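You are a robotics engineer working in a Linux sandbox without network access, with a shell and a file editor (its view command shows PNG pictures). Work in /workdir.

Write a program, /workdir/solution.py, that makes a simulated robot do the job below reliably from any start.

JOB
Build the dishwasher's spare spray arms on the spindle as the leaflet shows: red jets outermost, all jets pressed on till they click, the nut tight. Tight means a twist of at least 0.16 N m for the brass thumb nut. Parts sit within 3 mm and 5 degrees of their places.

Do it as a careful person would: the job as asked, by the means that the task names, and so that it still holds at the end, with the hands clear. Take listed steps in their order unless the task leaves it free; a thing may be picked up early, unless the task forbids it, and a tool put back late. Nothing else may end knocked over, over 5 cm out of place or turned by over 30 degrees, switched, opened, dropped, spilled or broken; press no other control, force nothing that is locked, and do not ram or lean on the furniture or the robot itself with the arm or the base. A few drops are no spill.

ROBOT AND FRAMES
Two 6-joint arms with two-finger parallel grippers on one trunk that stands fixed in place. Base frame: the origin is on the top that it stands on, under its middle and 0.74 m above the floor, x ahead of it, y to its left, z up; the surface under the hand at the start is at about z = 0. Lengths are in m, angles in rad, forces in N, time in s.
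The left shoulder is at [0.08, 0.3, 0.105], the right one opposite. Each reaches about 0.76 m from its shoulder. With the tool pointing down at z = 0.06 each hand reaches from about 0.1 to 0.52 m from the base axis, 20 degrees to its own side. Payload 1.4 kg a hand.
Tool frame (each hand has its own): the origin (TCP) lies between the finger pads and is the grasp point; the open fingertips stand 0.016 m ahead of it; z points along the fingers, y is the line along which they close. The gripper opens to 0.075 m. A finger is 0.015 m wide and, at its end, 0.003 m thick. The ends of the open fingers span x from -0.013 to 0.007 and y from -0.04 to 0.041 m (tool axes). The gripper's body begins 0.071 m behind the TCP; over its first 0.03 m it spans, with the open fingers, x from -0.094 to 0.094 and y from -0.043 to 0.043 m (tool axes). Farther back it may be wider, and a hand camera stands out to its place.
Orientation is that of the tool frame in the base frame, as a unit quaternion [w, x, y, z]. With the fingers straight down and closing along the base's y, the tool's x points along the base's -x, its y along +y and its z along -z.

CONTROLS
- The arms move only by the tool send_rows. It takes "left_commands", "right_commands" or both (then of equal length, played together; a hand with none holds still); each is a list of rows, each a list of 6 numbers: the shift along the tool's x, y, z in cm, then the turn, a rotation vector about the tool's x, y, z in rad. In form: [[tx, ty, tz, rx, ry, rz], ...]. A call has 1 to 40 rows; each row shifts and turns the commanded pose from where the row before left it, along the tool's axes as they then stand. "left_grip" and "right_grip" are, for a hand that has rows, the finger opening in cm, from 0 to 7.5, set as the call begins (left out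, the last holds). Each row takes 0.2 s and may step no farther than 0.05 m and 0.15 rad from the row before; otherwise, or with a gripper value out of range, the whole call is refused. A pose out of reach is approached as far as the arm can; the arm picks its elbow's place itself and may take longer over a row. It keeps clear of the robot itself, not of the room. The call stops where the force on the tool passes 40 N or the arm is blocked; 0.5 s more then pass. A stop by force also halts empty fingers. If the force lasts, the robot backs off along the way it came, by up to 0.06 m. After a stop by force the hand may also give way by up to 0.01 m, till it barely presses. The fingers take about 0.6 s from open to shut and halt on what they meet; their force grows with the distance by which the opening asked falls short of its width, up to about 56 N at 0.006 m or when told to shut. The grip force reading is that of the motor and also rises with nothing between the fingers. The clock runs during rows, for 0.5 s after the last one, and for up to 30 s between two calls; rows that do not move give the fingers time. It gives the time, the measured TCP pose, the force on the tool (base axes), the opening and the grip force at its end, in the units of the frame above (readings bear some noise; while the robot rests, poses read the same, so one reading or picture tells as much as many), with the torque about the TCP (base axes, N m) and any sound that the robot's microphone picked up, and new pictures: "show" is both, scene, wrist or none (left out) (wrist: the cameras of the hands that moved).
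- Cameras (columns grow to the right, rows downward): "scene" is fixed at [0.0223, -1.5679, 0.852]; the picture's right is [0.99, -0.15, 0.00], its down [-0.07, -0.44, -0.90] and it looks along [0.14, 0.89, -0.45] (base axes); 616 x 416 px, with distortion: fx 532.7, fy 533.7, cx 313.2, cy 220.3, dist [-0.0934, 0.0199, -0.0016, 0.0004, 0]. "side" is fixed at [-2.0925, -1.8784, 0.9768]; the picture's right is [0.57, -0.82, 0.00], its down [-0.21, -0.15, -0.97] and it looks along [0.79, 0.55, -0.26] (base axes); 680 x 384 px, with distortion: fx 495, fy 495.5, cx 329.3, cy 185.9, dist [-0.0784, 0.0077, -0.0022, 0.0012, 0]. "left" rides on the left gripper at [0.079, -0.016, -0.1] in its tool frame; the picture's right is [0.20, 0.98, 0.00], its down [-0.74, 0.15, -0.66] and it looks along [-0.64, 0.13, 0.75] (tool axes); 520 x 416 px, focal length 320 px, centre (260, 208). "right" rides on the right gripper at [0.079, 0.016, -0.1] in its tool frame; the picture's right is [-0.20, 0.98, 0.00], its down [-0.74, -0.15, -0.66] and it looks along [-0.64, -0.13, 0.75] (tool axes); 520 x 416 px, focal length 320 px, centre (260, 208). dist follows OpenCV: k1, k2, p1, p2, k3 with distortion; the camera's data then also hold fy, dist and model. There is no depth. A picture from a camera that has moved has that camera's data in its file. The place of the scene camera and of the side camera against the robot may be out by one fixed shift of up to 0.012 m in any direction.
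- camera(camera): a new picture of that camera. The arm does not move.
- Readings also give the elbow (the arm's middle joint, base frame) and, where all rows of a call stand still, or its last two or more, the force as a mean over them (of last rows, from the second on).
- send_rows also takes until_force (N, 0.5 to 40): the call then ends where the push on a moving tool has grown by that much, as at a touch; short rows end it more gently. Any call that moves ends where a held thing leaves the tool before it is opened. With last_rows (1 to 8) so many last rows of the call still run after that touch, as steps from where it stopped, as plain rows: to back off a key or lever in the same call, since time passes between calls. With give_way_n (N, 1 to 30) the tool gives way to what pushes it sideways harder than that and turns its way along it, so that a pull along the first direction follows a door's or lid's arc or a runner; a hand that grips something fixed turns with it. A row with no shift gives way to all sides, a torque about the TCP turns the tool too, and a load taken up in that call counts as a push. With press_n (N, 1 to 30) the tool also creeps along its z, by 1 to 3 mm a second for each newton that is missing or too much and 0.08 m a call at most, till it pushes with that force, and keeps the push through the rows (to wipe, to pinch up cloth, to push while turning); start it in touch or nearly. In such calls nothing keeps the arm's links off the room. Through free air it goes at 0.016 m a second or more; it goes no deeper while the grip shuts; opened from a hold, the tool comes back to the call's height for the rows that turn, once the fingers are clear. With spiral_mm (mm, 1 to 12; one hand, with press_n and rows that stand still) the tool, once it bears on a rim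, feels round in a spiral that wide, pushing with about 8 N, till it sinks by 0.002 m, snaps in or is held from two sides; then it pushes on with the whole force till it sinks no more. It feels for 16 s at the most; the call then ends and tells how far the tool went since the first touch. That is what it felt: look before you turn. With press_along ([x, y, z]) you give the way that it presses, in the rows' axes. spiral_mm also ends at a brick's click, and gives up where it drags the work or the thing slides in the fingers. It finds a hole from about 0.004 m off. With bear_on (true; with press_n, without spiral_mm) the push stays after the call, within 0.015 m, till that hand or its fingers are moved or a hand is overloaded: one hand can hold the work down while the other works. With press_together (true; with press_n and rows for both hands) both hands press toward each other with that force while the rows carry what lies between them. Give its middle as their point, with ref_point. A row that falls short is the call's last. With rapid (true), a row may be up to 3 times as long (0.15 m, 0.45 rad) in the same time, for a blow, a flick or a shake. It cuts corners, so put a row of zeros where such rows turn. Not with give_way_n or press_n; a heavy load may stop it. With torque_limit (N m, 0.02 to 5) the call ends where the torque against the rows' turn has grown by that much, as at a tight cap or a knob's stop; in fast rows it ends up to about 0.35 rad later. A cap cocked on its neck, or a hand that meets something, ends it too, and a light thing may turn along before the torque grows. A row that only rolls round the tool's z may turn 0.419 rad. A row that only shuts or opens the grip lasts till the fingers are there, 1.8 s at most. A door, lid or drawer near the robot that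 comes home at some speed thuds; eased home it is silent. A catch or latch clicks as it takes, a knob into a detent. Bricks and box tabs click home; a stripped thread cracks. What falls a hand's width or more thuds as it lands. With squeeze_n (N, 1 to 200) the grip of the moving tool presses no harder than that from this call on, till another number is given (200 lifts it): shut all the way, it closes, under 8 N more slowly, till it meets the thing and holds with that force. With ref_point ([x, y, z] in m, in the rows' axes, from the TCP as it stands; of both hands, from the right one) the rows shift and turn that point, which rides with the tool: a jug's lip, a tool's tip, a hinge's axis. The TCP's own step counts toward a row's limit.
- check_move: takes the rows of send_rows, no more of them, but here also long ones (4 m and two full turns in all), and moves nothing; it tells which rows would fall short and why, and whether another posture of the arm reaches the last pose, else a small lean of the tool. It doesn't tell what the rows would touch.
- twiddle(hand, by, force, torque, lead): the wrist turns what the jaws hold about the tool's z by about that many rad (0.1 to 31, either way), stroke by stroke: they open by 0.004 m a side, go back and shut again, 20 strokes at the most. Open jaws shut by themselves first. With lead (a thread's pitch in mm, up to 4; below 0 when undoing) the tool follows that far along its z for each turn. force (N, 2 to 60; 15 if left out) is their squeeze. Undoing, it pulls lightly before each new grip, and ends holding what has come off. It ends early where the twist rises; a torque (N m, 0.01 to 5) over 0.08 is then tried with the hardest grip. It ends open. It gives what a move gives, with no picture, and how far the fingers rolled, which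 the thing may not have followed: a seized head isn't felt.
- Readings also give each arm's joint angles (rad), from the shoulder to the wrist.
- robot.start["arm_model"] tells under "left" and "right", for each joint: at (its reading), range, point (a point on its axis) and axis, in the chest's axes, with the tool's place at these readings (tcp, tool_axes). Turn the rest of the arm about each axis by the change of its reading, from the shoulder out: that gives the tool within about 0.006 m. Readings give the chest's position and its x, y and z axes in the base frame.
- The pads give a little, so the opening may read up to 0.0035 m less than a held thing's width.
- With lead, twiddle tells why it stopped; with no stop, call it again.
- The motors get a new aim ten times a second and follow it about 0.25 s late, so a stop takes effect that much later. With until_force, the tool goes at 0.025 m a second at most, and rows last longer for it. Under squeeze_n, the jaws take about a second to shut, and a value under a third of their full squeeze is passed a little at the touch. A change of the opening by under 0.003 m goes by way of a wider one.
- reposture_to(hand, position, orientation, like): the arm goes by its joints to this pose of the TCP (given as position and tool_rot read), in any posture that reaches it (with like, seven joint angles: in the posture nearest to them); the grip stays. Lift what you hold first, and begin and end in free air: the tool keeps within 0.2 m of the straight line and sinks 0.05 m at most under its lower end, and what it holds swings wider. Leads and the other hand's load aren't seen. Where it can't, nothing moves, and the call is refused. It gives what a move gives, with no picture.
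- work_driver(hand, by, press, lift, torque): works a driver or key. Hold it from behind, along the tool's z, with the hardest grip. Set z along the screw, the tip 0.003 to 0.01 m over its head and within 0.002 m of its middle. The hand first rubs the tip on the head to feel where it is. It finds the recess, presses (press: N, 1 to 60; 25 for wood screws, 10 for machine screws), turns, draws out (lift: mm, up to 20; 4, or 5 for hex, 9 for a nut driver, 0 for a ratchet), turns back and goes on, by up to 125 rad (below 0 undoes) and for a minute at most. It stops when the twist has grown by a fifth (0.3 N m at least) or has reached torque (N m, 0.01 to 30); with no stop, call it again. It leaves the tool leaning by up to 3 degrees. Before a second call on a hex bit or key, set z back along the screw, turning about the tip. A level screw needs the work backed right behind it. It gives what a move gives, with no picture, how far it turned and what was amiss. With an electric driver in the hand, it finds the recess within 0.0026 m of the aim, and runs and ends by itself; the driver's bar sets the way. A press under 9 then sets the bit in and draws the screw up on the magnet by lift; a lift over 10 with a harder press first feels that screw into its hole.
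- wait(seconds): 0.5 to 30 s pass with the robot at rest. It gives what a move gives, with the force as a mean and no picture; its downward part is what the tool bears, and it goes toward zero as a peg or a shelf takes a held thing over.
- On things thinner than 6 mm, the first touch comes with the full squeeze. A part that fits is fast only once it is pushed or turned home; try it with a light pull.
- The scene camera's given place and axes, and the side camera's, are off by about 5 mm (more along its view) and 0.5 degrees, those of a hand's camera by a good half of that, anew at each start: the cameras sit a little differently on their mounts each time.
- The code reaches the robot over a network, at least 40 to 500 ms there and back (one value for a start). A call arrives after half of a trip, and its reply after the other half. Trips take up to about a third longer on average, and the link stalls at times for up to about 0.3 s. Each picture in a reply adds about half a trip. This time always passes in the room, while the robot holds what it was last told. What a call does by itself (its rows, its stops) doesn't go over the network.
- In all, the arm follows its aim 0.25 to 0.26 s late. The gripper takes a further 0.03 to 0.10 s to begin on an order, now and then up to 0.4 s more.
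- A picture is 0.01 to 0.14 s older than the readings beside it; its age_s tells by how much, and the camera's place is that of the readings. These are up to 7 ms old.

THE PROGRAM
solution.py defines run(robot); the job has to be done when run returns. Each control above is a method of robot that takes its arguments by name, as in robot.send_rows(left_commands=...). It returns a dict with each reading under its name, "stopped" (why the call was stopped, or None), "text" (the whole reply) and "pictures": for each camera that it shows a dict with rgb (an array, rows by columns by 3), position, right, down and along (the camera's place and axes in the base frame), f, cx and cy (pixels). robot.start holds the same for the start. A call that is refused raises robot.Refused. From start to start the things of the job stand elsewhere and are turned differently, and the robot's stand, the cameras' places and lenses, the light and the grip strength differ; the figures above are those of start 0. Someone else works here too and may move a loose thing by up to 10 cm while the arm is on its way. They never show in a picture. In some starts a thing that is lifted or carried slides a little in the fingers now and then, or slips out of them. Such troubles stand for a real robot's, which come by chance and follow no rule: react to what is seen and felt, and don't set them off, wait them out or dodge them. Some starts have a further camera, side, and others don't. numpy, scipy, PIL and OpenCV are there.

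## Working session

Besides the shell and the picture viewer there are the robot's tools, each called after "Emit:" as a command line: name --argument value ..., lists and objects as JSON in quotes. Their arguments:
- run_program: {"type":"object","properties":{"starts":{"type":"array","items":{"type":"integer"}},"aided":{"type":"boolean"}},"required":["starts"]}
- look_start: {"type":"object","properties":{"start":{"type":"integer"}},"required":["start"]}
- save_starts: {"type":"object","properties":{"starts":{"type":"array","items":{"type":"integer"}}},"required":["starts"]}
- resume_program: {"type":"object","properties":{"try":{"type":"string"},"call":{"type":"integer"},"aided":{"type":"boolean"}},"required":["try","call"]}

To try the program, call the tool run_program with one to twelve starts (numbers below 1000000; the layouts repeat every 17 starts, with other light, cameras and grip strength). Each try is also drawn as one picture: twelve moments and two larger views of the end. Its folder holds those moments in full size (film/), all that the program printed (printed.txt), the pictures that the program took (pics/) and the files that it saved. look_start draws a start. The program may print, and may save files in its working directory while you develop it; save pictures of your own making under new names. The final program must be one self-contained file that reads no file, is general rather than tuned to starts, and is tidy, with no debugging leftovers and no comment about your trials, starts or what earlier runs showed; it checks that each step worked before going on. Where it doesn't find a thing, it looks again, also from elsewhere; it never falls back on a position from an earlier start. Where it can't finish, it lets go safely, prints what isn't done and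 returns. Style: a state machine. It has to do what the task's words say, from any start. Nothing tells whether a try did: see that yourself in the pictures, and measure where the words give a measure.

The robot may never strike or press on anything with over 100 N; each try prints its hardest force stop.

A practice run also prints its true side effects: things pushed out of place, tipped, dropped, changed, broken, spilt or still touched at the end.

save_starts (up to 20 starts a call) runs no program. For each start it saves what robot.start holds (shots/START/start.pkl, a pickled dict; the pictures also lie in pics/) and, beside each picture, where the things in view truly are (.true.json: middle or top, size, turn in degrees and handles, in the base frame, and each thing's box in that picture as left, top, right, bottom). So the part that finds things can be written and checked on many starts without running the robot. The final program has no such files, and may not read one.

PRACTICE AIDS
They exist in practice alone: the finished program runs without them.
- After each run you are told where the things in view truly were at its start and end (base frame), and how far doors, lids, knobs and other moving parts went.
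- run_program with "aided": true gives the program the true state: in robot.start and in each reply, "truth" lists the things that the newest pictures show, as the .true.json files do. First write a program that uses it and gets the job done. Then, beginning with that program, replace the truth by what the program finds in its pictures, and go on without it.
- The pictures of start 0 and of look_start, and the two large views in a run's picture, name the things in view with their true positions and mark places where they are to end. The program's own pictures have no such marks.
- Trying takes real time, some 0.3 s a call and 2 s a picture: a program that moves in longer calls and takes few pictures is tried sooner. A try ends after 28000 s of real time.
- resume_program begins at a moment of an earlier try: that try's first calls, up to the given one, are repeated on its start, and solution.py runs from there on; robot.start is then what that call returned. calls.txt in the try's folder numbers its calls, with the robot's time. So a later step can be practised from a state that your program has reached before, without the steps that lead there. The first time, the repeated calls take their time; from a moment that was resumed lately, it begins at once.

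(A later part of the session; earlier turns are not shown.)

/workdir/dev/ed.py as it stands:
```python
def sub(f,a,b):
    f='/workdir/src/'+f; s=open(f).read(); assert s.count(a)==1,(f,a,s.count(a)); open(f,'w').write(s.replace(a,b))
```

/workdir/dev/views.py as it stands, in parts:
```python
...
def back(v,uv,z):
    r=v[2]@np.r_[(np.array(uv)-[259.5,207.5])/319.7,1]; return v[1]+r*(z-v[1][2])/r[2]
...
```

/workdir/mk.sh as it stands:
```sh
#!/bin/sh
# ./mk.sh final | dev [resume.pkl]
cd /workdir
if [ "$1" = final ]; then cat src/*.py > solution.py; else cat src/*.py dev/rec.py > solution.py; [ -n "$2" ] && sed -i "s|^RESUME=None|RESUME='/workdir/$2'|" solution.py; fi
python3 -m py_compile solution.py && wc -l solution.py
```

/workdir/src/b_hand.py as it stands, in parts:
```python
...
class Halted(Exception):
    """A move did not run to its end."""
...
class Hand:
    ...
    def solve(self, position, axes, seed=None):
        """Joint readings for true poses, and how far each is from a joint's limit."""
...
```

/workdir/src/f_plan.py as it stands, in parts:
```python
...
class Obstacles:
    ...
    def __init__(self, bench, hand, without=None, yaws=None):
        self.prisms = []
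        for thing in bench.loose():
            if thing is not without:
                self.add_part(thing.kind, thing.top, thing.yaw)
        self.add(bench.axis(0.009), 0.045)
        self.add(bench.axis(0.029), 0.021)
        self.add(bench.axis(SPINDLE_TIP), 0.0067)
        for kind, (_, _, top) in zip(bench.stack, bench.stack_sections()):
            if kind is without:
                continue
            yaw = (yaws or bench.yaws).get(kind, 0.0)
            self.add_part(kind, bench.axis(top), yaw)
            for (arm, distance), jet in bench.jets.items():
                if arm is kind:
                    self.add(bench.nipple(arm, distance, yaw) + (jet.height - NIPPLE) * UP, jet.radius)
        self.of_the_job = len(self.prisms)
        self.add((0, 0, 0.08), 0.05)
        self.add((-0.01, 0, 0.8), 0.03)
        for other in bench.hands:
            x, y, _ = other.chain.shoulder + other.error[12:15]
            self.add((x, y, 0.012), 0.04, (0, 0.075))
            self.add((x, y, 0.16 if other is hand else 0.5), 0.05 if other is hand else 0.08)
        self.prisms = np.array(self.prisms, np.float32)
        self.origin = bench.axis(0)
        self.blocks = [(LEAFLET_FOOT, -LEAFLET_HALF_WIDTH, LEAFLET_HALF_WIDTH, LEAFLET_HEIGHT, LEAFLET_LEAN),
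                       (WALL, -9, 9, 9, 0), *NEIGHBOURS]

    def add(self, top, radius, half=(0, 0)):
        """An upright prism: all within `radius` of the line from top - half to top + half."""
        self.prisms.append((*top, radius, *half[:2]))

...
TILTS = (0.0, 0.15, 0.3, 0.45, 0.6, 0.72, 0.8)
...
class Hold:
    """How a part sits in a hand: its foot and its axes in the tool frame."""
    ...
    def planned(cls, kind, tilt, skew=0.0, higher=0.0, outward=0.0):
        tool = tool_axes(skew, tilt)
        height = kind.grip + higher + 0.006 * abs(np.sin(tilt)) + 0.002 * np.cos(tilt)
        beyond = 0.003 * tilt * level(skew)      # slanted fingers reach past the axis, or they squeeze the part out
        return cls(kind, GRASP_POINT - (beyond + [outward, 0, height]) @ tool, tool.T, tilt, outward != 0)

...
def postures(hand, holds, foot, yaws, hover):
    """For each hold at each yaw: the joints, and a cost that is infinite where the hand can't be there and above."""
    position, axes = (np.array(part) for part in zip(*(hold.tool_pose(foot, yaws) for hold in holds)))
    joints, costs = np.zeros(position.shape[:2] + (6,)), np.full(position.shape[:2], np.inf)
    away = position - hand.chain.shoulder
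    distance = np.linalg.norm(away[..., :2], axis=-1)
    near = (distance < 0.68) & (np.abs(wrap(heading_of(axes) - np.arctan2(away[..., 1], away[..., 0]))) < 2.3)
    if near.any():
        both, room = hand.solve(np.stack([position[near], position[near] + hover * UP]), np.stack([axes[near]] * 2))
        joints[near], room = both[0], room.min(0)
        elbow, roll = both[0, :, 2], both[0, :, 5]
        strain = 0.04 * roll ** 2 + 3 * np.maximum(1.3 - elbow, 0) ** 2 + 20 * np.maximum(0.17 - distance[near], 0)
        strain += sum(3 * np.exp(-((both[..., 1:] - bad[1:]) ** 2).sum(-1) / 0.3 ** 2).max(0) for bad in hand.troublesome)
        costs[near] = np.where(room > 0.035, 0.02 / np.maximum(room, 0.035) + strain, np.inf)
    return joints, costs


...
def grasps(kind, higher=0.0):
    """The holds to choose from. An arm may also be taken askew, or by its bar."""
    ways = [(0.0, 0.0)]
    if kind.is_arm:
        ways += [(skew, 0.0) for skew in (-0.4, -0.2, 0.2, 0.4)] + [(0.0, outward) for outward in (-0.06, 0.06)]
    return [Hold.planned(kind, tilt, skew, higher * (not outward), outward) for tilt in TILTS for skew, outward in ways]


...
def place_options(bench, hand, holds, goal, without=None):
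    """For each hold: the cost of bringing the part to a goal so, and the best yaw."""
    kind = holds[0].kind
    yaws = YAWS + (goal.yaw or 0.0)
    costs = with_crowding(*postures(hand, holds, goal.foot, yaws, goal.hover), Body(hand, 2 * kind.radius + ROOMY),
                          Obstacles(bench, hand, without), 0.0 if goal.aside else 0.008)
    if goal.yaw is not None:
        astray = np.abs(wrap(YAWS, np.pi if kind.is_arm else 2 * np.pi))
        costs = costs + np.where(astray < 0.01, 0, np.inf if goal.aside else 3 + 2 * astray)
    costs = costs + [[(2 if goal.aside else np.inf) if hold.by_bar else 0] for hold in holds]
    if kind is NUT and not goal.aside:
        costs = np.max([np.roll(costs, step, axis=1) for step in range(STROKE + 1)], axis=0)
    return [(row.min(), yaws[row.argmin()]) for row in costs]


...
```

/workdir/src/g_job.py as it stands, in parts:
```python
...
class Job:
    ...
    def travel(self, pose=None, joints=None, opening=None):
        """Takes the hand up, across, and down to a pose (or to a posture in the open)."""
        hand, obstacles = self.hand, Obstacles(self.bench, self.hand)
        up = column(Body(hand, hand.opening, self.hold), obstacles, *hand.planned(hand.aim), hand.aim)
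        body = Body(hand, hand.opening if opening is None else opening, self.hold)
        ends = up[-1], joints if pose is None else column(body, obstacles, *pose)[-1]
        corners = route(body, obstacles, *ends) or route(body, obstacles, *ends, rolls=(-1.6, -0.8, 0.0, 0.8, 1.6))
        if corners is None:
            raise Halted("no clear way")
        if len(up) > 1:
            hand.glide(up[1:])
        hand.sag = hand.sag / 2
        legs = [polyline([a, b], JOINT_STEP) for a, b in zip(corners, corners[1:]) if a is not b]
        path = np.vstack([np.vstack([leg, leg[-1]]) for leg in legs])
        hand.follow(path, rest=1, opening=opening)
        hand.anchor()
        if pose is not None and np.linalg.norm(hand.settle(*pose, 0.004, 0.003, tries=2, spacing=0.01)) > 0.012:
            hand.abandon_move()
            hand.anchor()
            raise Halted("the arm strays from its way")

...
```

```bash
cd /workdir; python3 - <<'E'
import sys; sys.path.insert(0,'dev')
from ed import sub
sub('f_plan.py','''        for other in bench.hands:
            x, y, _ = other.chain.shoulder + other.error[12:15]
            self.add((x, y, 0.012), 0.04, (0, 0.075))
            self.add((x, y, 0.16 if other is hand else 0.5), 0.05 if other is hand else 0.08)
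''','''        for other in bench.hands:
            self.add((*other.chain.shoulder[:2], 0.145 if other is hand else 0.5), 0.067 if other is hand else 0.08)
''')
sub('f_plan.py','''        joints[near], room = both[0], room.min(0)
''','''        joints[near], room = both[0], room.min(0)
        room[(both[0, :, 0] > 1.5) & (distance[near] > 0.2)] = 0     # the robot's mast is in the forearm's way
''')
sub('f_plan.py','''    """The holds to choose from. An arm may also be taken askew, or by its bar."""
    ways = [(0.0, 0.0)]
    if kind.is_arm:
        ways += [(skew, 0.0) for skew in (-0.4, -0.2, 0.2, 0.4)] + [(0.0, outward) for outward in (-0.06, 0.06)]
    return [Hold.planned(kind, tilt, skew, higher * (not outward), outward) for tilt in TILTS for skew, outward in ways]
''','''    """The holds to choose from. An arm may also be taken askew or by its bar, a small part with the hand tilted back."""
    if not kind.is_arm:
        return [Hold.planned(kind, tilt, 0.0, higher) for tilt in TILTS + (-0.3, -0.5)]
    ways = [(skew, 0.0) for skew in (0.0, -0.4, -0.2, 0.2, 0.4)] + [(0.0, outward) for outward in (-0.06, 0.06)]
    return [Hold.planned(kind, tilt, skew, higher * (not outward), outward) for tilt in TILTS for skew, outward in ways]
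''')
sub('f_plan.py',"if hold.by_bar else 0] for hold in holds]","if hold.by_bar or hold.tilt < 0 else 0] for hold in holds]")
sub('g_job.py','''        if corners is None:
            raise Halted("no clear way")
''','''        if corners is None:
            hand.troublesome.append(joints if pose is None else hand.solve(*pose)[0])
            raise Halted("no clear way")
''')
E
sed -i "s/if S.Obstacles(b,b.hands\[0\]).clearance.*return '  . '/if np.hypot(p[0]-.06,abs(p[1])-.3)<.055 or np.hypot(*p)<.065: return '  . '/" dev/ev_cover.py; time python3 dev/ev_cover.py runs/035_start41 RING;  python3 dev/ev_cover.py runs/035_start41 YELLOW
```

```text
[0.39 0.04 0.01] [array([-12.31,  -0.11,   3.57]), array([25.49,  3.04, -2.01])]
     -48 -45 -42 -39 -36 -33 -30 -27 -24 -21 -18 -15 -12  -9  -6  -3   0   3   6   9  12  15  18  21  24  27  30  33  36  39  42 
  -2  0r  0r  1r  1R 12R   X   X   X  2R  1r  1r  0r  0r  3R   .   .   .   .   .  3L  0l  0l  1l  1l  2L   X   X   X   X  1L  1l 
   0  0r  0r  1r  2R   X   X   X   X   X  2R  1r  0r  0R  1R   .   .   .   .   .  1L  0l  0l  1l  2L   X   X   X   X   X  2L  1l 
   2  0r  0r  1R  2R   X   .   .   .   X  3R  1R  0L  0r  1R   .   .   .   .   .  1R  0L  0l  1L  3L   X   .   .   .   X  2L  1l 
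   4  0r  0r  1R  3R   X   .   .   .   X  3R  1R  0L  0r  0L  1L   .   .   .  2l  0R  0l  0R  1L  3L   X   .   .   .   X  3L  1L 
   6  0R  1r  1R  6R   X   .   .   .   X  6R  1R  0L  0r  0L  0L  1R   .  1L  0R  0r  0l  0R  1L  6L   X   .   .   .   X  6L  1L 
   8  0R  1r  1R  3R   X   .   .   .   X  3R  1R  0L  0r  0r  0l  0L  0L  0R  0r  0l  0l  0R  1L  3L   X   .   .   .   X  3L  1L 
  10  0R  1r  1R  3R   X   .   .   .   X  2R  1R  0L  0r  0r  0r  0l  0R  0r  0l  0l  0l  0l  1L  2L   X   .   .   .   X  2L  1L 
  12  0R  0r  1r  3R   X   X   X   X   X  2R  1r  0r  0r  0r  0r  0l  0l  0l  0l  0l  0l  0l  1l  2L   X   X   X   X   X  2L  1l 
  14  0R  0r  1r  1r   X   X   X   X  2R  1R  1L  0r  0r  0r  0r  0l  0l  0l  0l  0l  0l  0l  1R  1L  2L   X   X   X  2L  1L  1l 
  16  0R  0r  0r  1r  2r  2R  2R  2R  1R  1L  0r  0r  0r  0r  0r  0l  0l  0l  0l  0l  0l  0l  0l  1R  1L  2L  2L  3L  1L  1l  0l 
  18  0R  0r  0r  1r  1r  1R  1R  1R  1r  0r  0r  0r  0r  0r  0r  0l  0l  0l  0l  0l  0l  0l  0l  0l  1l  1L  1L  1L  1l  1l  0L 
  20  0R  0r  0r  0r  0r  1r  1r  1r  0r  0r  0r  0r  0r  0r  0r  0l  0l  0l  0l  0l  0l  0l  0l  0l  0l  1l  1l  1l  1l  0l  1L 
[0.39 0.04 0.01] [array([-12.31,  -0.11,   3.57]), array([25.49,  3.04, -2.01])]
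     -48 -45 -42 -39 -36 -33 -30 -27 -24 -21 -18 -15 -12  -9  -6  -3   0   3   6   9  12  15  18  21  24  27  30  33  36  39  42 
  -2  0r  0r  1r  1r  5R   X   X  6R  2R  1r  1r  0r  0r  1R   .   .   .   .   .  1L  0l  0l  1l  1l  2L  6L   X 15L  5L  1L  1l 
   0  0r  0r  1r  2R  6R   X   X   X  6R  2R  1r  0r  0r  1R   .   .   .   .   .  1L  0l  0l  1l  2L  6L   X   X   X  6L  2L  1l 
   2  0r  0r  1r  2R   X   .   .   .   X  2R  1r  0L  0R  0L   .   .   .   .   .  0R  0L  0l  1L  2L   X   .   .   .   X  2L  1l 
   4  0r  0r  1R  3R   X   .   .   .   X  3R  1R  0L  0r  0L  1L   .   .   .  1R  0R  0l  0R  1L  3L   X   .   .   .   X  2L  1l 
   6  0R  1r  1R  3R   X   .   .   .   X  3R  1R  0L  0r  0r  0L  1R   .  1L  0R  0r  0l  0R  1L  3L   X   .   .   .   X  3L  1L 
   8  0R  1r  1R  3R   X   .   .   .   X  3R  1R  0L  0r  0r  0l  0L  0L  0R  0r  0l  0l  0R  1L  2L   X   .   .   .   X  3L  1L 
  10  0R  0r  1R  2R   X   .   .   .   X  2R  1r  0L  0r  0r  0r  0l  0l  0l  0l  0l  0l  0l  1L  2L   X   .   .   .   X  2L  1L 
  12  0R  0r  1r  2R   X   X   X   X  6R  1R  1r  0r  0r  0r  0r  0l  0l  0l  0l  0l  0l  0l  1l  1L  6L   X   X   X  6L  1L  1l 
  14  0R  0r  1r  1r  4r  6R 10R  6R  2R  1R  1L  0r  0r  0r  0r  0l  0l  0l  0l  0l  0l  0l  1R  1L  2L  6L 10L  7L  2L  1L  1l 
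  16  0R  0r  0r  1r  1r  2R  2R  2R  1R  1L  0r  0r  0r  0r  0r  0l  0l  0l  0l  0l  0l  0l  0l  1R  1L  2L  2L  2L  1L  1l  0l 
  18  0R  0r  0r  1r  1r  1R  1R  1r  1r  0l  0r  0r  0r  0r  0r  0l  0l  0l  0l  0l  0l  0l  0l  0r  1l  1L  1L  1L  1l  1l  0l 
  20  0R  0r  0r  0r  0r  1r  1r  1r  0r  0r  0r  0r  0r  0r  0r  0l  0l  0l  0l  0l  0l  0l  0l  0l  0l  1l  1l  1l  0l  0L  1L 
real	1m27.634s
user	2m50.407s
sys	0m0.236s
```

```bash
cd /workdir; for s in 1 5 20 26 47; do echo "== $s"; grep -E "DROPPED|!!!|on its side|upturned|true-bel|UPEND|SEARCH|UNBLOCK" runs/035_start$s/log.txt | grep -v "slipped" | cut -c1-170 | awk '{printf "%s\n",$0}' | head -70; done | cut -c1-150 | head -190
```

```text
== 1
    true-believed [-0.5 -0.3  0.5] tilt 0 yaw 31.0
      held #90 shift [ 0.9 -0.   1. ] foot [ 2.5 -0.  19.1] w 32.6 true-believed [-1.1 -2.   1.2] tilt 0 yaw 30.0
DROPPED slide ring
    true-believed [ 0.8 -1.1  0.5] tilt 0 yaw 30.0
      held #104 shift [1.7 0.2 1.9] foot [ 2.6  0.2 19.3] w 31.7 true-believed [ 0.1 -4.2  2.6] tilt 0 yaw 30.0
      held #110 shift [-0.  -0.4 -0.2] foot [ 2.6 -0.2 19. ] w 32.0 true-believed [-2.8 -0.3  2.3] tilt 0 yaw -60.0
!!! the blue wash jet isn't where it was
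    true-believed [ 17.8 -70.1   0.6] tilt 0 yaw 175.0
    true-believed [ 0.2 -0.6  0.5] tilt 0 yaw 175.0
      held #133 shift [0.5 0.2 0.6] foot [ 2.   0.2 22.5] w 16.5 true-believed [-0.6 -0.5  0.6] tilt 0 yaw 176.0
DROPPED blue wash jet
    true-believed [-0.1 -1.4  0.5] tilt 0 yaw 175.0
      held #149 shift [0.5 0.1 0.6] foot [ 1.6  0.1 22.8] w 16.6 true-believed [-1.9 -2.3  2. ] tilt 1 yaw 175.0
      held #154 shift [-0.  -0.1 -0.1] foot [ 1.6 -0.1 22.7] w 16.6 true-believed [-1.8  0.3  1. ] tilt 0 yaw 123.0
    true-believed [ 0.8 -1.   0.4] tilt 0 yaw 124.0
      held #168 shift [0.3 0.2 0.4] foot [ 2.9  0.2 21.6] w 12.3 true-believed [-0.1 -2.5  0.6] tilt 0 yaw 122.0
DROPPED yellow rinse jet
    true-believed [-0.2 -0.1  0.5] tilt 0 yaw -57.0
      held #184 shift [-0.2  0.3 -0.2] foot [ 0.9  0.3 21.1] w 12.0 true-believed [ 1.  -0.8 -0.3] tilt 0 yaw -59.0
      held #189 shift [ 0. -0.  0.] foot [ 0.9  0.3 21.1] w 12.0 true-believed [ 0.2 -0.2 -1.2] tilt 0 yaw 1.0
    true-believed [-0.  -0.2  0.5] tilt 0 yaw 122.0
      held #202 shift [1.2 0.2 1.4] foot [ 2.9  0.2 23.3] w 11.9 true-believed [-1.1 -1.8  1.7] tilt 0 yaw 122.0
      held #208 shift [ 0. -0.  0.] foot [ 2.9  0.2 23.3] w 11.9 true-believed [-0.8 -1.2  0.4] tilt 0 yaw 84.0
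    true-believed [ 1.  -0.2  0.7] tilt 2 yaw 119.0
      held #225 shift [ 1.5 -0.2  1.8] foot [ 2.8 -0.2 26.5] w 43.4 true-believed [-0.9 -1.4  2.4] tilt 1 yaw 119.0
      held #231 shift [ 1.5 -0.3  4.2] foot [ 4.3 -0.5 30.7] w 42.8 true-believed [-1.4 -2.1  1.3] tilt 1 yaw 96.0
    true-believed [-0.3  0.1  0.6] tilt 0 yaw 123.0
      held #254 shift [0.3 0.4 0.4] foot [ 0.2  0.4 19.6] w 16.3 true-believed [-0.8 -1.   0.5] tilt 0 yaw 124.0
DROPPED blue wash jet
    true-believed [ 0.3 -0.5  0.5] tilt 0 yaw 122.0
      held #268 shift [0.2 0.5 0.4] foot [ 1.3  0.5 21.7] w 16.2 true-believed [ 0.9 -1.2  0.3] tilt 0 yaw 122.0
      held #273 shift [ 0.  -0.1 -0. ] foot [ 1.3  0.4 21.7] w 16.2 true-believed [-0.1 -0.5 -0.4] tilt 0 yaw 17.0
    true-believed [ 0.9 -0.5  0.5] tilt 0 yaw -154.0
      held #289 shift [0.2 0.3 0.3] foot [ 3.4  0.3 21.5] w 16.4 true-believed [ 1.7 -0.9  0.3] tilt 0 yaw -154.0
      held #294 shift [0.  0.  0.1] foot [ 3.4  0.4 21.5] w 16.4 true-believed [-0.  -1.5  0. ] tilt 1 yaw -72.0
!!! the blue wash jet didn't click
      held #324 shift [0. 0. 0.] foot [ 3.4  0.4 21.6] w 16.4 true-believed [ 0.2 -0.2 -0.1] tilt 1 yaw -73.0
!!! the blue wash jet didn't click
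      held #354 shift [ 0. -0.  0.] foot [ 3.4  0.4 21.6] w 16.4 true-believed [-0.   0.1 -1.2] tilt 0 yaw -118.0
    true-believed [-0.7 -0.5  0.5] tilt 0 yaw -118.0
      held #368 shift [-0.   0.2  0. ] foot [ 0.9  0.2 21.1] w 16.7 true-believed [-1.1 -1.1  0.2] tilt 0 yaw -120.0
      held #373 shift [0. 0. 0.] foot [ 0.9  0.3 21.2] w 16.7 true-believed [-0.7 -1.   1.7] tilt 1 yaw -90.0
    true-believed [ 0.3 -0.4  0.5] tilt 0 yaw 25.0
      held #391 shift [0.1 0.4 0.1] foot [ 6.4  0.4 20.8] w 16.5 true-believed [ 1.3  0.5 -0.5] tilt 0 yaw 25.0
      held #396 shift [0.1 0.1 0.1] foot [ 6.5  0.5 21. ] w 16.7 true-believed [-0.1  0.9 -0.2] tilt 1 yaw 108.0
    true-believed [-0.  -2.8  0.7] tilt 19 yaw -13.0
      held #421 shift [0.4 0.9 0.2] foot [ 4.4  0.8 20.5] w 17.4 true-believed [ 0.4 -1.7  0.2] tilt 8 yaw -14.0
      held #426 shift [ 0.1 -0.3  0.3] foot [ 4.6  0.5 20.8] w 17.3 true-believed [-1.5 -1.6 -1. ] tilt 6 yaw -88.0
    true-believed [-0.2 -0.9  0.3] tilt 0 yaw -88.0
      held #458 shift [0.4 0.3 0.5] foot [ 1.4  0.3 22. ] w 16.2 true-believed [-1.4 -0.8  0.6] tilt 1 yaw -89.0
      held #463 shift [-0.  -0.1 -0.1] foot [ 1.4  0.2 21.9] w 16.2 true-believed [-1.1 -1.3  0.4] tilt 1 yaw -44.0
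    true-believed [-0.5 -0.3  0.6] tilt 0 yaw 39.0
      held #481 shift [0.1 0.3 0.1] foot [ 1.   0.3 21.1] w 16.8 true-believed [-1.2 -1.   1.5] tilt 0 yaw 42.0
DROPPED red drive jet
    true-believed [-0.2 -1.   0.5] tilt 0 yaw 42.0
      held #497 shift [-0.   0.2 -0. ] foot [ 1.6  0.2 20.9] w 16.6 true-believed [-0.4 -1.5  1.4] tilt 0 yaw 43.0
      held #502 shift [0.4 0.  1.3] foot [ 2.   0.3 22.2] w 16.4 true-believed [-0.2  1.2  0.2] tilt 1 yaw -105.0
    true-believed [ 0.8 -0.1  0.6] tilt 0 yaw 38.0
      held #522 shift [0.1 0.4 0.2] foot [ 8.4  0.4 22.3] w 16.1 true-believed [1.  0.3 0.5] tilt 2 yaw 39.0
      held #528 shift [0.  0.1 0.1] foot [ 8.5  0.5 22.4] w 16.1 true-believed [ 0.3 -0.1 -0.3] tilt 3 yaw 85.0
    true-believed [ 0.3 -0.9 -0. ] tilt 0 yaw -18.0
      held #556 shift [0.7 0.2 0.9] foot [ 3.8  0.2 20. ] w 24.7 true-believed [-0.6 -0.9  1.5] tilt 0 yaw -18.0
DROPPED spacer bush
    true-believed [ 0.2 -0.2 -0. ] tilt 0 yaw -18.0
      held #573 shift [0.6 0.3 0.8] foot [ 3.8  0.3 21. ] w 24.5 true-believed [-0.7 -1.   1.4] tilt 0 yaw -18.0
      held #578 shift [-0.  -0.1 -0.1] foot [ 3.8  0.1 20.9] w 24.5 true-believed [-1.1  0.1 -0.1] tilt 1 yaw -70.0
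    true-believed [-0.2 -0.3  1.7] tilt 2 yaw -102.0
      held #596 shift [0.8 0.4 1. ] foot [ 2.4  0.4 22. ] w 30.8 true-believed [-0.4 -0.4  2.2] tilt 1 yaw -102.0
      held #602 shift [ 0.  -0.1 -0. ] foot [ 2.5  0.3 22. ] w 30.8 true-believed [-1.5  0.2  2.6] tilt 1 yaw 0.0
    true-believed [-0.3 -0.5  0.4] tilt 0 yaw 1.0
== 5
    true-believed [-1.4 -0.5  0.6] tilt 0 yaw 71.0
      held #89 shift [-0.6  0.  -0.6] foot [ 2.   0.  19.4] w 32.8 true-believed [-0.7 -1.3 -0.2] tilt 1 yaw 71.0
DROPPED slide ring
    true-believed [ 0.3 -0.1  0. ] tilt 10 yaw 72.0
      held #105 shift [-0.5 -0.8 -0.5] foot [ 0.6 -0.8 19.3] w 33.3 true-believed [-0.  -1.5  0.7] tilt 9 yaw 72.0
      held #110 shift [-0.6  0.1 -1.7] foot [ 0.  -0.6 17.6] w 33.3 true-believed [ 0.9  0.2 -1.7] tilt 8 yaw 102.0
#115 t=261 cpu=44 SEARCH
    true-believed [ 0.3 -0.3  0.5] tilt 0 yaw 102.0
      held #132 shift [0. 0. 0.] foot [ 1.5  0.  17.6] w 32.0 true-believed [ 1.  -0.5  0.1] tilt 0 yaw 102.0
      held #138 shift [-0.  -0.  -0.1] foot [ 1.5 -0.  17.5] w 32.0 true-believed [ 0.4  0.2 -0.6] tilt 0 yaw 79.0
    true-believed [0.  0.3 0.6] tilt 0 yaw -73.0
      held #156 shift [-1.2 -0.2 -1.2] foot [ 4.3 -0.2 19.6] w 16.6 true-believed [-0.1 -0.7 -0.6] tilt 0 yaw -73.0
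DROPPED blue wash jet
    true-believed [0.3 0.1 0.4] tilt 0 yaw -73.0
      held #173 shift [ 0.1 -0.4 -0. ] foot [ 3.3 -0.4 22.8] w 16.4 true-believed [-0.  -2.1  1.2] tilt 0 yaw -77.0
      held #179 shift [ 0.  -0.   0.1] foot [ 3.4 -0.5 22.8] w 16.4 true-believed [-0.8 -2.5  0.7] tilt 1 yaw -107.0
    true-believed [0.4 0.8 0.4] tilt 0 yaw -139.0
      held #195 shift [-1.3 -0.1 -1.2] foot [ 6.1 -0.1 20. ] w 12.3 true-believed [-1.3 -0.3 -0.9] tilt 0 yaw -137.0
DROPPED yellow rinse jet
    true-believed [0.4 0.7 0.3] tilt 0 yaw 117.0
      held #211 shift [-0.3 -0.1 -0.3] foot [ 7.  -0.1 20.8] w 12.4 true-believed [ 3.  -0.7 -0.9] tilt 0 yaw 117.0
      held #216 shift [0.1 0.  0.1] foot [ 7.1 -0.1 20.9] w 12.4 true-believed [-0.3 -0.4  0.5] tilt 0 yaw 140.0
    true-believed [ 0.  -0.   0.2] tilt 0 yaw -137.0
      held #233 shift [-0.5  0.  -0.5] foot [ 7.2  0.  21. ] w 12.3 true-believed [-0.2 -0.1 -0.1] tilt 0 yaw -137.0
      held #238 shift [0.1 0.1 0.1] foot [ 7.3  0.1 21.2] w 12.3 true-believed [-0.6 -0.6  0.2] tilt 1 yaw -166.0
    true-believed [-1.9  0.5  1. ] tilt 0 yaw -176.0
      held #251 shift [ 0.1  0.4 -0. ] foot [ 9.2  0.4 23.8] w 43.4 true-believed [-2.1 -0.7  1.2] tilt 0 yaw -176.0
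      held #257 shift [-0.1 -0.3 -0.1] foot [ 9.1  0.1 23.8] w 43.4 true-believed [ 0.6  1.8 -0.5] tilt 2 yaw 91.0
    true-believed [-0.2 -0.5  0.3] tilt 0 yaw -107.0
      held #283 shift [-0.5 -0.2 -0.6] foot [ 1.5 -0.2 17.6] w 17.1 true-believed [-0.9 -0.1  0.1] tilt 0 yaw -107.0
DROPPED blue wash jet
    true-believed [-0.  -0.1  0.5] tilt 0 yaw -108.0
      held #300 shift [-0.9  0.  -1. ] foot [ 0.9  0.  19.9] w 16.8 true-believed [-0.6 -0.7 -0.4] tilt 1 yaw -108.0
      held #305 shift [ 0.  -0.3 -0.1] foot [ 0.9 -0.2 19.9] w 16.8 true-believed [ 0.8  1.2 -0.9] tilt 1 yaw -63.0
    true-believed [0.7 1.5 0.4] tilt 0 yaw 81.0
      held #321 shift [-0.6 -0.4 -0.8] foot [-0.3 -0.4 19.5] w 16.8 true-believed [0.  0.9 0.4] tilt 0 yaw 81.0
      held #327 shift [-0.   0.1 -0. ] foot [-0.3 -0.3 19.4] w 16.8 true-believed [ 1.1 -1.9  0.3] tilt 0 yaw 170.0
    true-believed [-0.9  0.6  0.6] tilt 0 yaw 1.0
      held #349 shift [-0.4  0.1 -0.5] foot [ 3.1  0.1 20.3] w 16.8 true-believed [-1.3 -0.6  0.5] tilt 0 yaw 1.0
      held #354 shift [0. 0. 0.] foot [ 3.2  0.2 20.4] w 16.8 true-believed [-0.4  0.2 -0.9] tilt 0 yaw -29.0
    true-believed [-0.7  0.6  0.5] tilt 0 yaw -20.0
      held #373 shift [-0.5  0.1 -0.5] foot [ 3.8  0.1 19.6] w 16.3 true-believed [-0.6  1.4  0.2] tilt 0 yaw -20.0
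      held #378 shift [ 0. -0.  0.] foot [ 3.8  0.1 19.6] w 16.3 true-believed [-1.2  0.4 -0.5] tilt 1 yaw -88.0
    true-believed [-0.6  0.2  0.4] tilt 0 yaw 124.0
      held #397 shift [-0.4 -0.3 -0.5] foot [ 4.1 -0.3 21.6] w 16.5 true-believed [-0.6 -0.8 -0.3] tilt 0 yaw 126.0
DROPPED red drive jet
    true-believed [-1.   0.9  0.6] tilt 0 yaw -47.0
      held #414 shift [-0.2  0.4 -0.3] foot [ 0.3  0.4 21.5] w 16.4 true-believed [-1.1  0.7  0.9] tilt 0 yaw -45.0
      held #419 shift [-0. -0. -0.] foot [ 0.3  0.4 21.4] w 16.4 true-believed [-0.7  0.5  0.2] tilt 0 yaw 0.0
    true-believed [0.6 0.3 0.3] tilt 0 yaw 126.0
      held #440 shift [-0.6 -0.4 -0.8] foot [ 1.9 -0.4 17.9] w 16.6 true-believed [ 0.8 -1.1 -0.1] tilt 1 yaw 128.0
      held #445 shift [ 0.  -0.1  0. ] foot [ 1.9 -0.4 17.9] w 16.6 true-believed [ 1.5  0.1 -0.2] tilt 1 yaw 105.0
    true-believed [0.3 1.5 0. ] tilt 0 yaw 107.0
      held #480 shift [ 0.2 -0.3  0.2] foot [ 4.  -0.3 19.8] w 25.0 true-believed [ 0.6 -0.1 -0.3] tilt 0 yaw 106.0
DROPPED spacer bush
    true-believed [1. 0. 0.] tilt 0 yaw 106.0
      held #495 shift [ 0.7 -0.3  0.7] foot [ 4.8 -0.3 19.9] w 24.6 true-believed [0.1 0.5 1. ] tilt 0 yaw 106.0
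      held #501 shift [ 0.  -0.   0.1] foot [ 4.8 -0.3 20. ] w 24.6 true-believed [-0.8 -0.6  0.4] tilt 0 yaw 53.0
    true-believed [ 0.9 -0.2  0.6] tilt 0 yaw -101.0
      held #525 shift [ 0.5 -0.2  0.6] foot [ 5.3 -0.2 23. ] w 30.8 true-believed [ 2.3 -0.6  1. ] tilt 0 yaw -101.0
      held #531 shift [0.  0.  0.1] foot [ 5.4 -0.2 23. ] w 30.8 true-believed [-0.3  0.5  2. ] tilt 0 yaw -179.0
    true-believed [3.  0.1 0.4] tilt 0 yaw 29.0
      held #547 shift [ 0.2 -0.2  0.2] foot [ 1.5 -0.2 23.4] w 12.3 true-believed [2.8 0.7 0.5] tilt 0 yaw 29.0
DROPPED yellow rinse jet
    true-believed [ 2.7 -0.1  0.5] tilt 0 yaw 29.0
      held #561 shift [-0.1 -0.3 -0.2] foot [ 0.9 -0.3 21.8] w 12.5 true-believed [2.2 0.5 0.1] tilt 0 yaw 29.0
      held #566 shift [-0.   0.1 -0. ] foot [ 0.9 -0.1 21.8] w 12.5 true-believed [-1.1  0.4 -0.3] tilt 1 yaw 59.0
    true-believed [ 0.2 -0.   0.4] tilt 0 yaw -167.0
      held #586 shift [-0.5 -0.1 -0.5] foot [ 3.3 -0.1 20.2] w 12.2 true-believed [ 1.1 -0.8 -0.8] tilt 0 yaw -165.0
      held #592 shift [ 0. -0. -0.] foot [ 3.3 -0.1 20.2] w 12.2 true-believed [-0.8  1.1 -0.8] tilt 0 yaw 136.0
== 20
    true-believed [ 0.  -0.1  0.6] tilt 0 yaw -148.0
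      held #90 shift [ 0.6 -0.1  0.6] foot [ 3.6 -0.1 19. ] w 32.4 true-believed [-0.2  0.6  1.4] tilt 0 yaw -148.0
DROPPED slide ring
    true-believed [ 0.4 -1.1  0.5] tilt 0 yaw -148.0
      held #105 shift [ 0.  -0.2  0.1] foot [ 4.8 -0.2 19.2] w 32.6 true-believed [ 0.2 -0.4  0.9] tilt 0 yaw -148.0
      held #111 shift [-0.2  0.1 -0.4] foot [ 4.6 -0.1 18.8] w 32.6 true-believed [-0.6  0.2  0.9] tilt 1 yaw 160.0
    true-believed [-0.6 -0.2  0.3] tilt 0 yaw -9.0
      held #135 shift [-1.2  0.3 -1.4] foot [ 0.   0.3 19.6] w 16.9 true-believed [-1.8  0.1 -1.3] tilt 0 yaw -9.0
DROPPED blue wash jet
    true-believed [-0.5  0.1  0.5] tilt 0 yaw -9.0
      held #149 shift [-0.4  0.1 -0.4] foot [ 1.2  0.1 21.1] w 16.6 true-believed [-0.7  1.2 -0.3] tilt 0 yaw -9.0
      held #154 shift [-0.1  0.2 -0.1] foot [ 1.2  0.2 21.1] w 16.6 true-believed [-0.3 -0.1 -0.6] tilt 0 yaw 65.0
    true-believed [-0.6  0.4  0.4] tilt 0 yaw 92.0
      held #173 shift [-0.4 -0.1 -0.4] foot [ 1.9 -0.1 17.4] w 12.2 true-believed [-2.3  1.9 -0.2] tilt 1 yaw 103.0
DROPPED yellow rinse jet
#179 t=430 cpu=65 SEARCH
    true-believed [-0.4  0.3  0.5] tilt 0 yaw 6.0
      held #190 shift [-0.1  0.3 -0. ] foot [ 0.1  0.3 20.5] w 12.0 true-believed [-1.7  1.1  0.5] tilt 0 yaw 7.0
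      held #195 shift [-0.1  0.1 -0.2] foot [ 0.   0.4 20.3] w 12.0 true-believed [ 0.2 -1.2  0.3] tilt 1 yaw 74.0
    true-believed [-0.7  0.1  0.5] tilt 0 yaw 103.0
      held #210 shift [-0.4  0.1 -0.4] foot [ 5.   0.1 20.8] w 12.1 true-believed [-0.6 -0.7 -0.9] tilt 0 yaw 102.0
      held #215 shift [0.1 0.  0.2] foot [ 5.1  0.1 21. ] w 12.5 true-believed [-1.4 -0.8  0.7] tilt 1 yaw 154.0
    true-believed [-0.4  0.6  0.2] tilt 0 yaw 97.0
      held #228 shift [0.7 0.  0.9] foot [ 5.4  0.  25.7] w 43.1 true-believed [-0.3 -1.   1.1] tilt 0 yaw 97.0
      held #234 shift [-0.   0.1  0. ] foot [ 5.4  0.1 25.8] w 43.1 true-believed [-0.8 -1.7 -0. ] tilt 1 yaw 90.0
    true-believed [-0.7  0.6  0.3] tilt 0 yaw -30.0
      held #251 shift [0.5 0.3 0.6] foot [ 0.9  0.3 20.9] w 16.7 true-believed [-1.8 -0.7  0.8] tilt 1 yaw -32.0
DROPPED blue wash jet
      look #257 spindle [] arms [('wide', 92.0, [(90.0, 0)])] new [('upturned blue wash jet', array([ 84.8, -52.9,  15. ]))]
    true-believed [-0.1 -0.4  0.3] tilt 0 yaw 66.0
      held #266 shift [-0.2  0.1 -0.3] foot [ 1.7  0.1 21.4] w 16.5 true-believed [-1.5 -1.5  1.2] tilt 0 yaw 65.0
      held #271 shift [-0.   0.  -0.1] foot [ 1.7  0.1 21.3] w 16.5 true-believed [-0.  -2.5 -0. ] tilt 1 yaw 87.0
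    true-believed [-0.7  0.   0.4] tilt 0 yaw 86.0
      held #291 shift [-0.1 -0.1 -0.2] foot [ 0.  -0.1 19.8] w 16.4 true-believed [-0.2  0.1 -0. ] tilt 0 yaw 86.0
      held #296 shift [-0.1 -0.1 -0.1] foot [-0.  -0.1 19.7] w 16.4 true-believed [-0.8 -0.2  0.8] tilt 0 yaw -4.0
    true-believed [-0.5  0.4  0.6] tilt 0 yaw -123.0
      held #316 shift [-0.5  0.3 -0.6] foot [-0.1  0.3 19.6] w 17.1 true-believed [-1.3  0.   0.2] tilt 0 yaw -123.0
      held #321 shift [-0.1  0.1 -0.1] foot [-0.1  0.4 19.5] w 17.1 true-believed [-0.  -1.4 -1.1] tilt 1 yaw -34.0
   plan upturned blue wash jet left cost 0.9 tilt 0.80 open 32 at [ 85.3 -51.6  14.9] yaw 30 -> [240.4 146.2   3. ] aside
    true-believed [-0.5 -0.1  0.6] tilt 180 yaw -161.0
#340 t=888 cpu=111 UPEND
      look #349 spindle [] arms [] new [('blue wash jet on its side', array([241. , 146.8,  21. ]))]
   plan blue wash jet on its side left cost 0.5 tilt 0.80 open 32 at [241.  146.8  21. ] yaw 75 -> [190.4 121.2   3. ] aside
    true-believed [ 0.8 -1.7  0. ] tilt 90 yaw 165.0
#358 t=946 cpu=117 UPEND
    true-believed [0.6 0.7 0.4] tilt 0 yaw -135.0
      held #380 shift [-0.4  0.5 -0.3] foot [ 2.2  0.5 20.8] w 16.4 true-believed [ 0.1 -1.1  1.1] tilt 1 yaw -131.0
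```

```bash
cd /workdir; for s in 1 5 20 26 47; do echo "== $s"; grep -E "on its side|upturned|doesn't lie" runs/035_start$s/log.txt | sed -E 's/spindle.*new//' | cut -c1-130; done;  for s in 1 20; do grep -B7 -A9 "held thing left" runs/035_start$s/log.txt | cut -c1-150; done
```

```text
== 1
      look #754  [('upturned brass thumb nut', array([ 383.1, -469.7,   18. ]))]
   plan upturned brass thumb nut right cost 0.4 tilt 0.80 open 45 at [ 383.1 -469.7   18. ] yaw 165 -> [239.7  -2.9   3. ] aside
      look #777  [('brass thumb nut on its side', array([238. ,  -2.3,  34.4]))]
   plan brass thumb nut on its side right cost 0.7 tilt -0.55 open 45 at [238.   -2.3  34.4] yaw -30 -> [289.7  47.1   3. ] aside
== 5
== 20
      look #257  [('upturned blue wash jet', array([ 84.8, -52.9,  15. ]))]
   plan upturned blue wash jet left cost 0.9 tilt 0.80 open 32 at [ 85.3 -51.6  14.9] yaw 30 -> [240.4 146.2   3. ] aside
      look #349  [('blue wash jet on its side', array([241. , 146.8,  21. ]))]
   plan blue wash jet on its side left cost 0.5 tilt 0.80 open 32 at [241.  146.8  21. ] yaw 75 -> [190.4 121.2   3. ] aside
      look #491  [('spacer bush on its side', array([ 366.7, -258.1,   28.4]))]
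   plan spacer bush on its side right cost 0.8 tilt -0.55 open 39 at [ 366.7 -258.1   28.4] yaw 255 -> [240.4  96.2   3. ] aside
      look #576  [('yellow rinse jet on its side', array([158.6,  66.1,  16. ]))]
!!! the yellow rinse jet doesn't lie as it seemed to
   plan yellow rinse jet on its side right cost 0.3 tilt 0.80 open 28 at [158.5  66.1  16. ] yaw -90 -> [240.4  46.2   3. ] aside
      look #710  [('yellow rinse jet on its side', array([241.1,  47.6,  17. ]))]
   plan yellow rinse jet on its side left cost 0.2 tilt 0.80 open 28 at [241.1  47.6  17. ] yaw 165 -> [190.4 121.2   3. ] aside
== 26
      look #192  [('upturned brass thumb nut', array([301.5,  -8.2,  18. ]))]
      look #558  [('yellow rinse jet on its side', array([ 221.3, -316.1,   17. ]))]
   plan yellow rinse jet on its side right cost 0.9 tilt -0.55 open 28 at [ 221.3 -316.1   17. ] yaw 60 -> [289.7 120.2   3. ] asi
      look #665  [('yellow rinse jet on its side', array([285.9, 114.5,  17. ]))]
   plan yellow rinse jet on its side left cost 0.3 tilt 0.80 open 28 at [285.9 114.5  17. ] yaw 75 -> [239.7 120.2   3. ] aside
   plan upturned brass thumb nut left cost 0.4 tilt 0.80 open 45 at [301.1  -8.3  18.1] yaw 90 -> [239.7 145.2   3. ] aside
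      look #767  [('brass thumb nut on its side', array([239. , 152.2,  34.4]))]
   plan brass thumb nut on its side right cost 0.2 tilt 0.80 open 45 at [239.  152.2  34.4] yaw -135 -> [239.7  45.2   3. ] aside
      look #785  [('upturned brass thumb nut', array([240.2,  43.8,  18. ]))]
   plan upturned brass thumb nut left cost 0.3 tilt 0.80 open 45 at [240.2  43.8  18. ] yaw 135 -> [239.7 145.2   3. ] aside
      look #805  [('brass thumb nut on its side', array([248.4, 138.4,  34.4]))]
   plan brass thumb nut on its side left cost 0.7 tilt -0.55 open 45 at [248.4 138.4  34.4] yaw 45 -> [289.7  45.2   3. ] aside
== 47
      look #741 spindle [] arms [] new []
    true-believed [ 0.1 -0.2  0.5] tilt 0 yaw -32.0
#741 t=1905 cpu=157 GRASP
      settle #743 z 37 miss [0.1 0.1 1. ] sag [-4.  4.  0. -2. -6. -4.]
      settle #744 z 25 miss [0.1 0.3 0.7] sag [-4.  7. -1. -1. -3. -2.]
      held #746 shift [0.3 0.3 0.4] foot [ 2.   0.3 22.9] w 31.0 true-believed [ 0.9 -1.   0.4] tilt 1 yaw -31.0
#746 t=1920 cpu=157 CARRY
      #748 HEARD None STOP stopped in row 9 (right hand): the held thing left the tool; the commanded pose is now the measured one
!!! stopped: stopped in row 9 (right hand): the held thing left the tool; the commanded pose is now the measured one
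#748 t=1925 cpu=158 RECOVER
!!! the brass thumb nut has slipped from the fingers
      nutfoot #748 [  -3.6 -207.     2.2]
      look #751 spindle [] arms [] new []
#751 t=1929 cpu=159 CHOOSE
#751 t=1929 cpu=159 SEARCH
      look #754 spindle [] arms [('thin', 0.6, [(1.0, 0)]), ('wide', 89.7, [(89.0, 0)])] new [('upturned brass thumb nut', array([ 383.1, -469.7,   18
#754 t=1935 cpu=160 CHOOSE
   plan upturned brass thumb nut right cost 0.4 tilt 0.80 open 45 at [ 383.1 -469.7   18. ] yaw 165 -> [239.7  -2.9   3. ] aside
      regrip #843 z 99.3 [-0.1 -0.4 -0.1] twist before [-0.25, 0.21, 0.14] w 0.0304
      regrip #845 z 99.0 [1.  0.5 0. ] twist before [-0.34, 0.14, 0.09] w 0.0304
      regrip #847 z 98.7 [-1.9  0.7  0.5] twist before [-0.36, 0.19, 0.12] w 0.0306
      regrip #849 z 98.5 [2.3 0.7 0.3] twist before [-0.29, 0.21, 0.11] w 0.0305
      regrip #851 z 98.5 [-0.8 -0.5 -0.1] twist before [-0.13, 0.09, 0.13] w 0.0306
      regrip #853 z 98.5 [ 1.  -1.5 -0.1] twist before [-0.35, 0.23, 0.12] w 0.0304
      regrip #855 z 98.5 [1.2 0.5 0.4] twist before [-0.35, 0.21, 0.17] w 0.0305
      #856 HEARD None STOP stopped in row 20 (right hand): the held thing left the tool; the commanded pose is now the measured one
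!!! stopped: stopped in row 20 (right hand): the held thing left the tool; the commanded pose is now the measured one
#856 t=2409 cpu=195 RECOVER
#858 t=2414 cpu=195 CHECK_STACK
      look #859 spindle [(array([-1.1,  0.8]), 0.66)] arms [('thin', -2.0, [(-2.0, 0)])] new []
#859 t=2414 cpu=195 CHOOSE
#859 t=2414 cpu=195 REACH_NUT
      settle #862 z 140 miss [-2.  -1.  -2.1] sag [-1. -2. -1. -6. -1. -1.]
      settle #863 z 120 miss [-0.   0.5  1.4] sag [-3. -2.  3. -9. -3. -2.]
#863 t=2428 cpu=195 TIGHTEN
      settle #865 z 120 miss [ 1.6  0.9 -0.1] sag [-3. -1.  0.  0. -6. -5.]
```

```bash
cd /workdir; cp -r src bak/src_036
./mk.sh dev
```

```text
2380 solution.py
```

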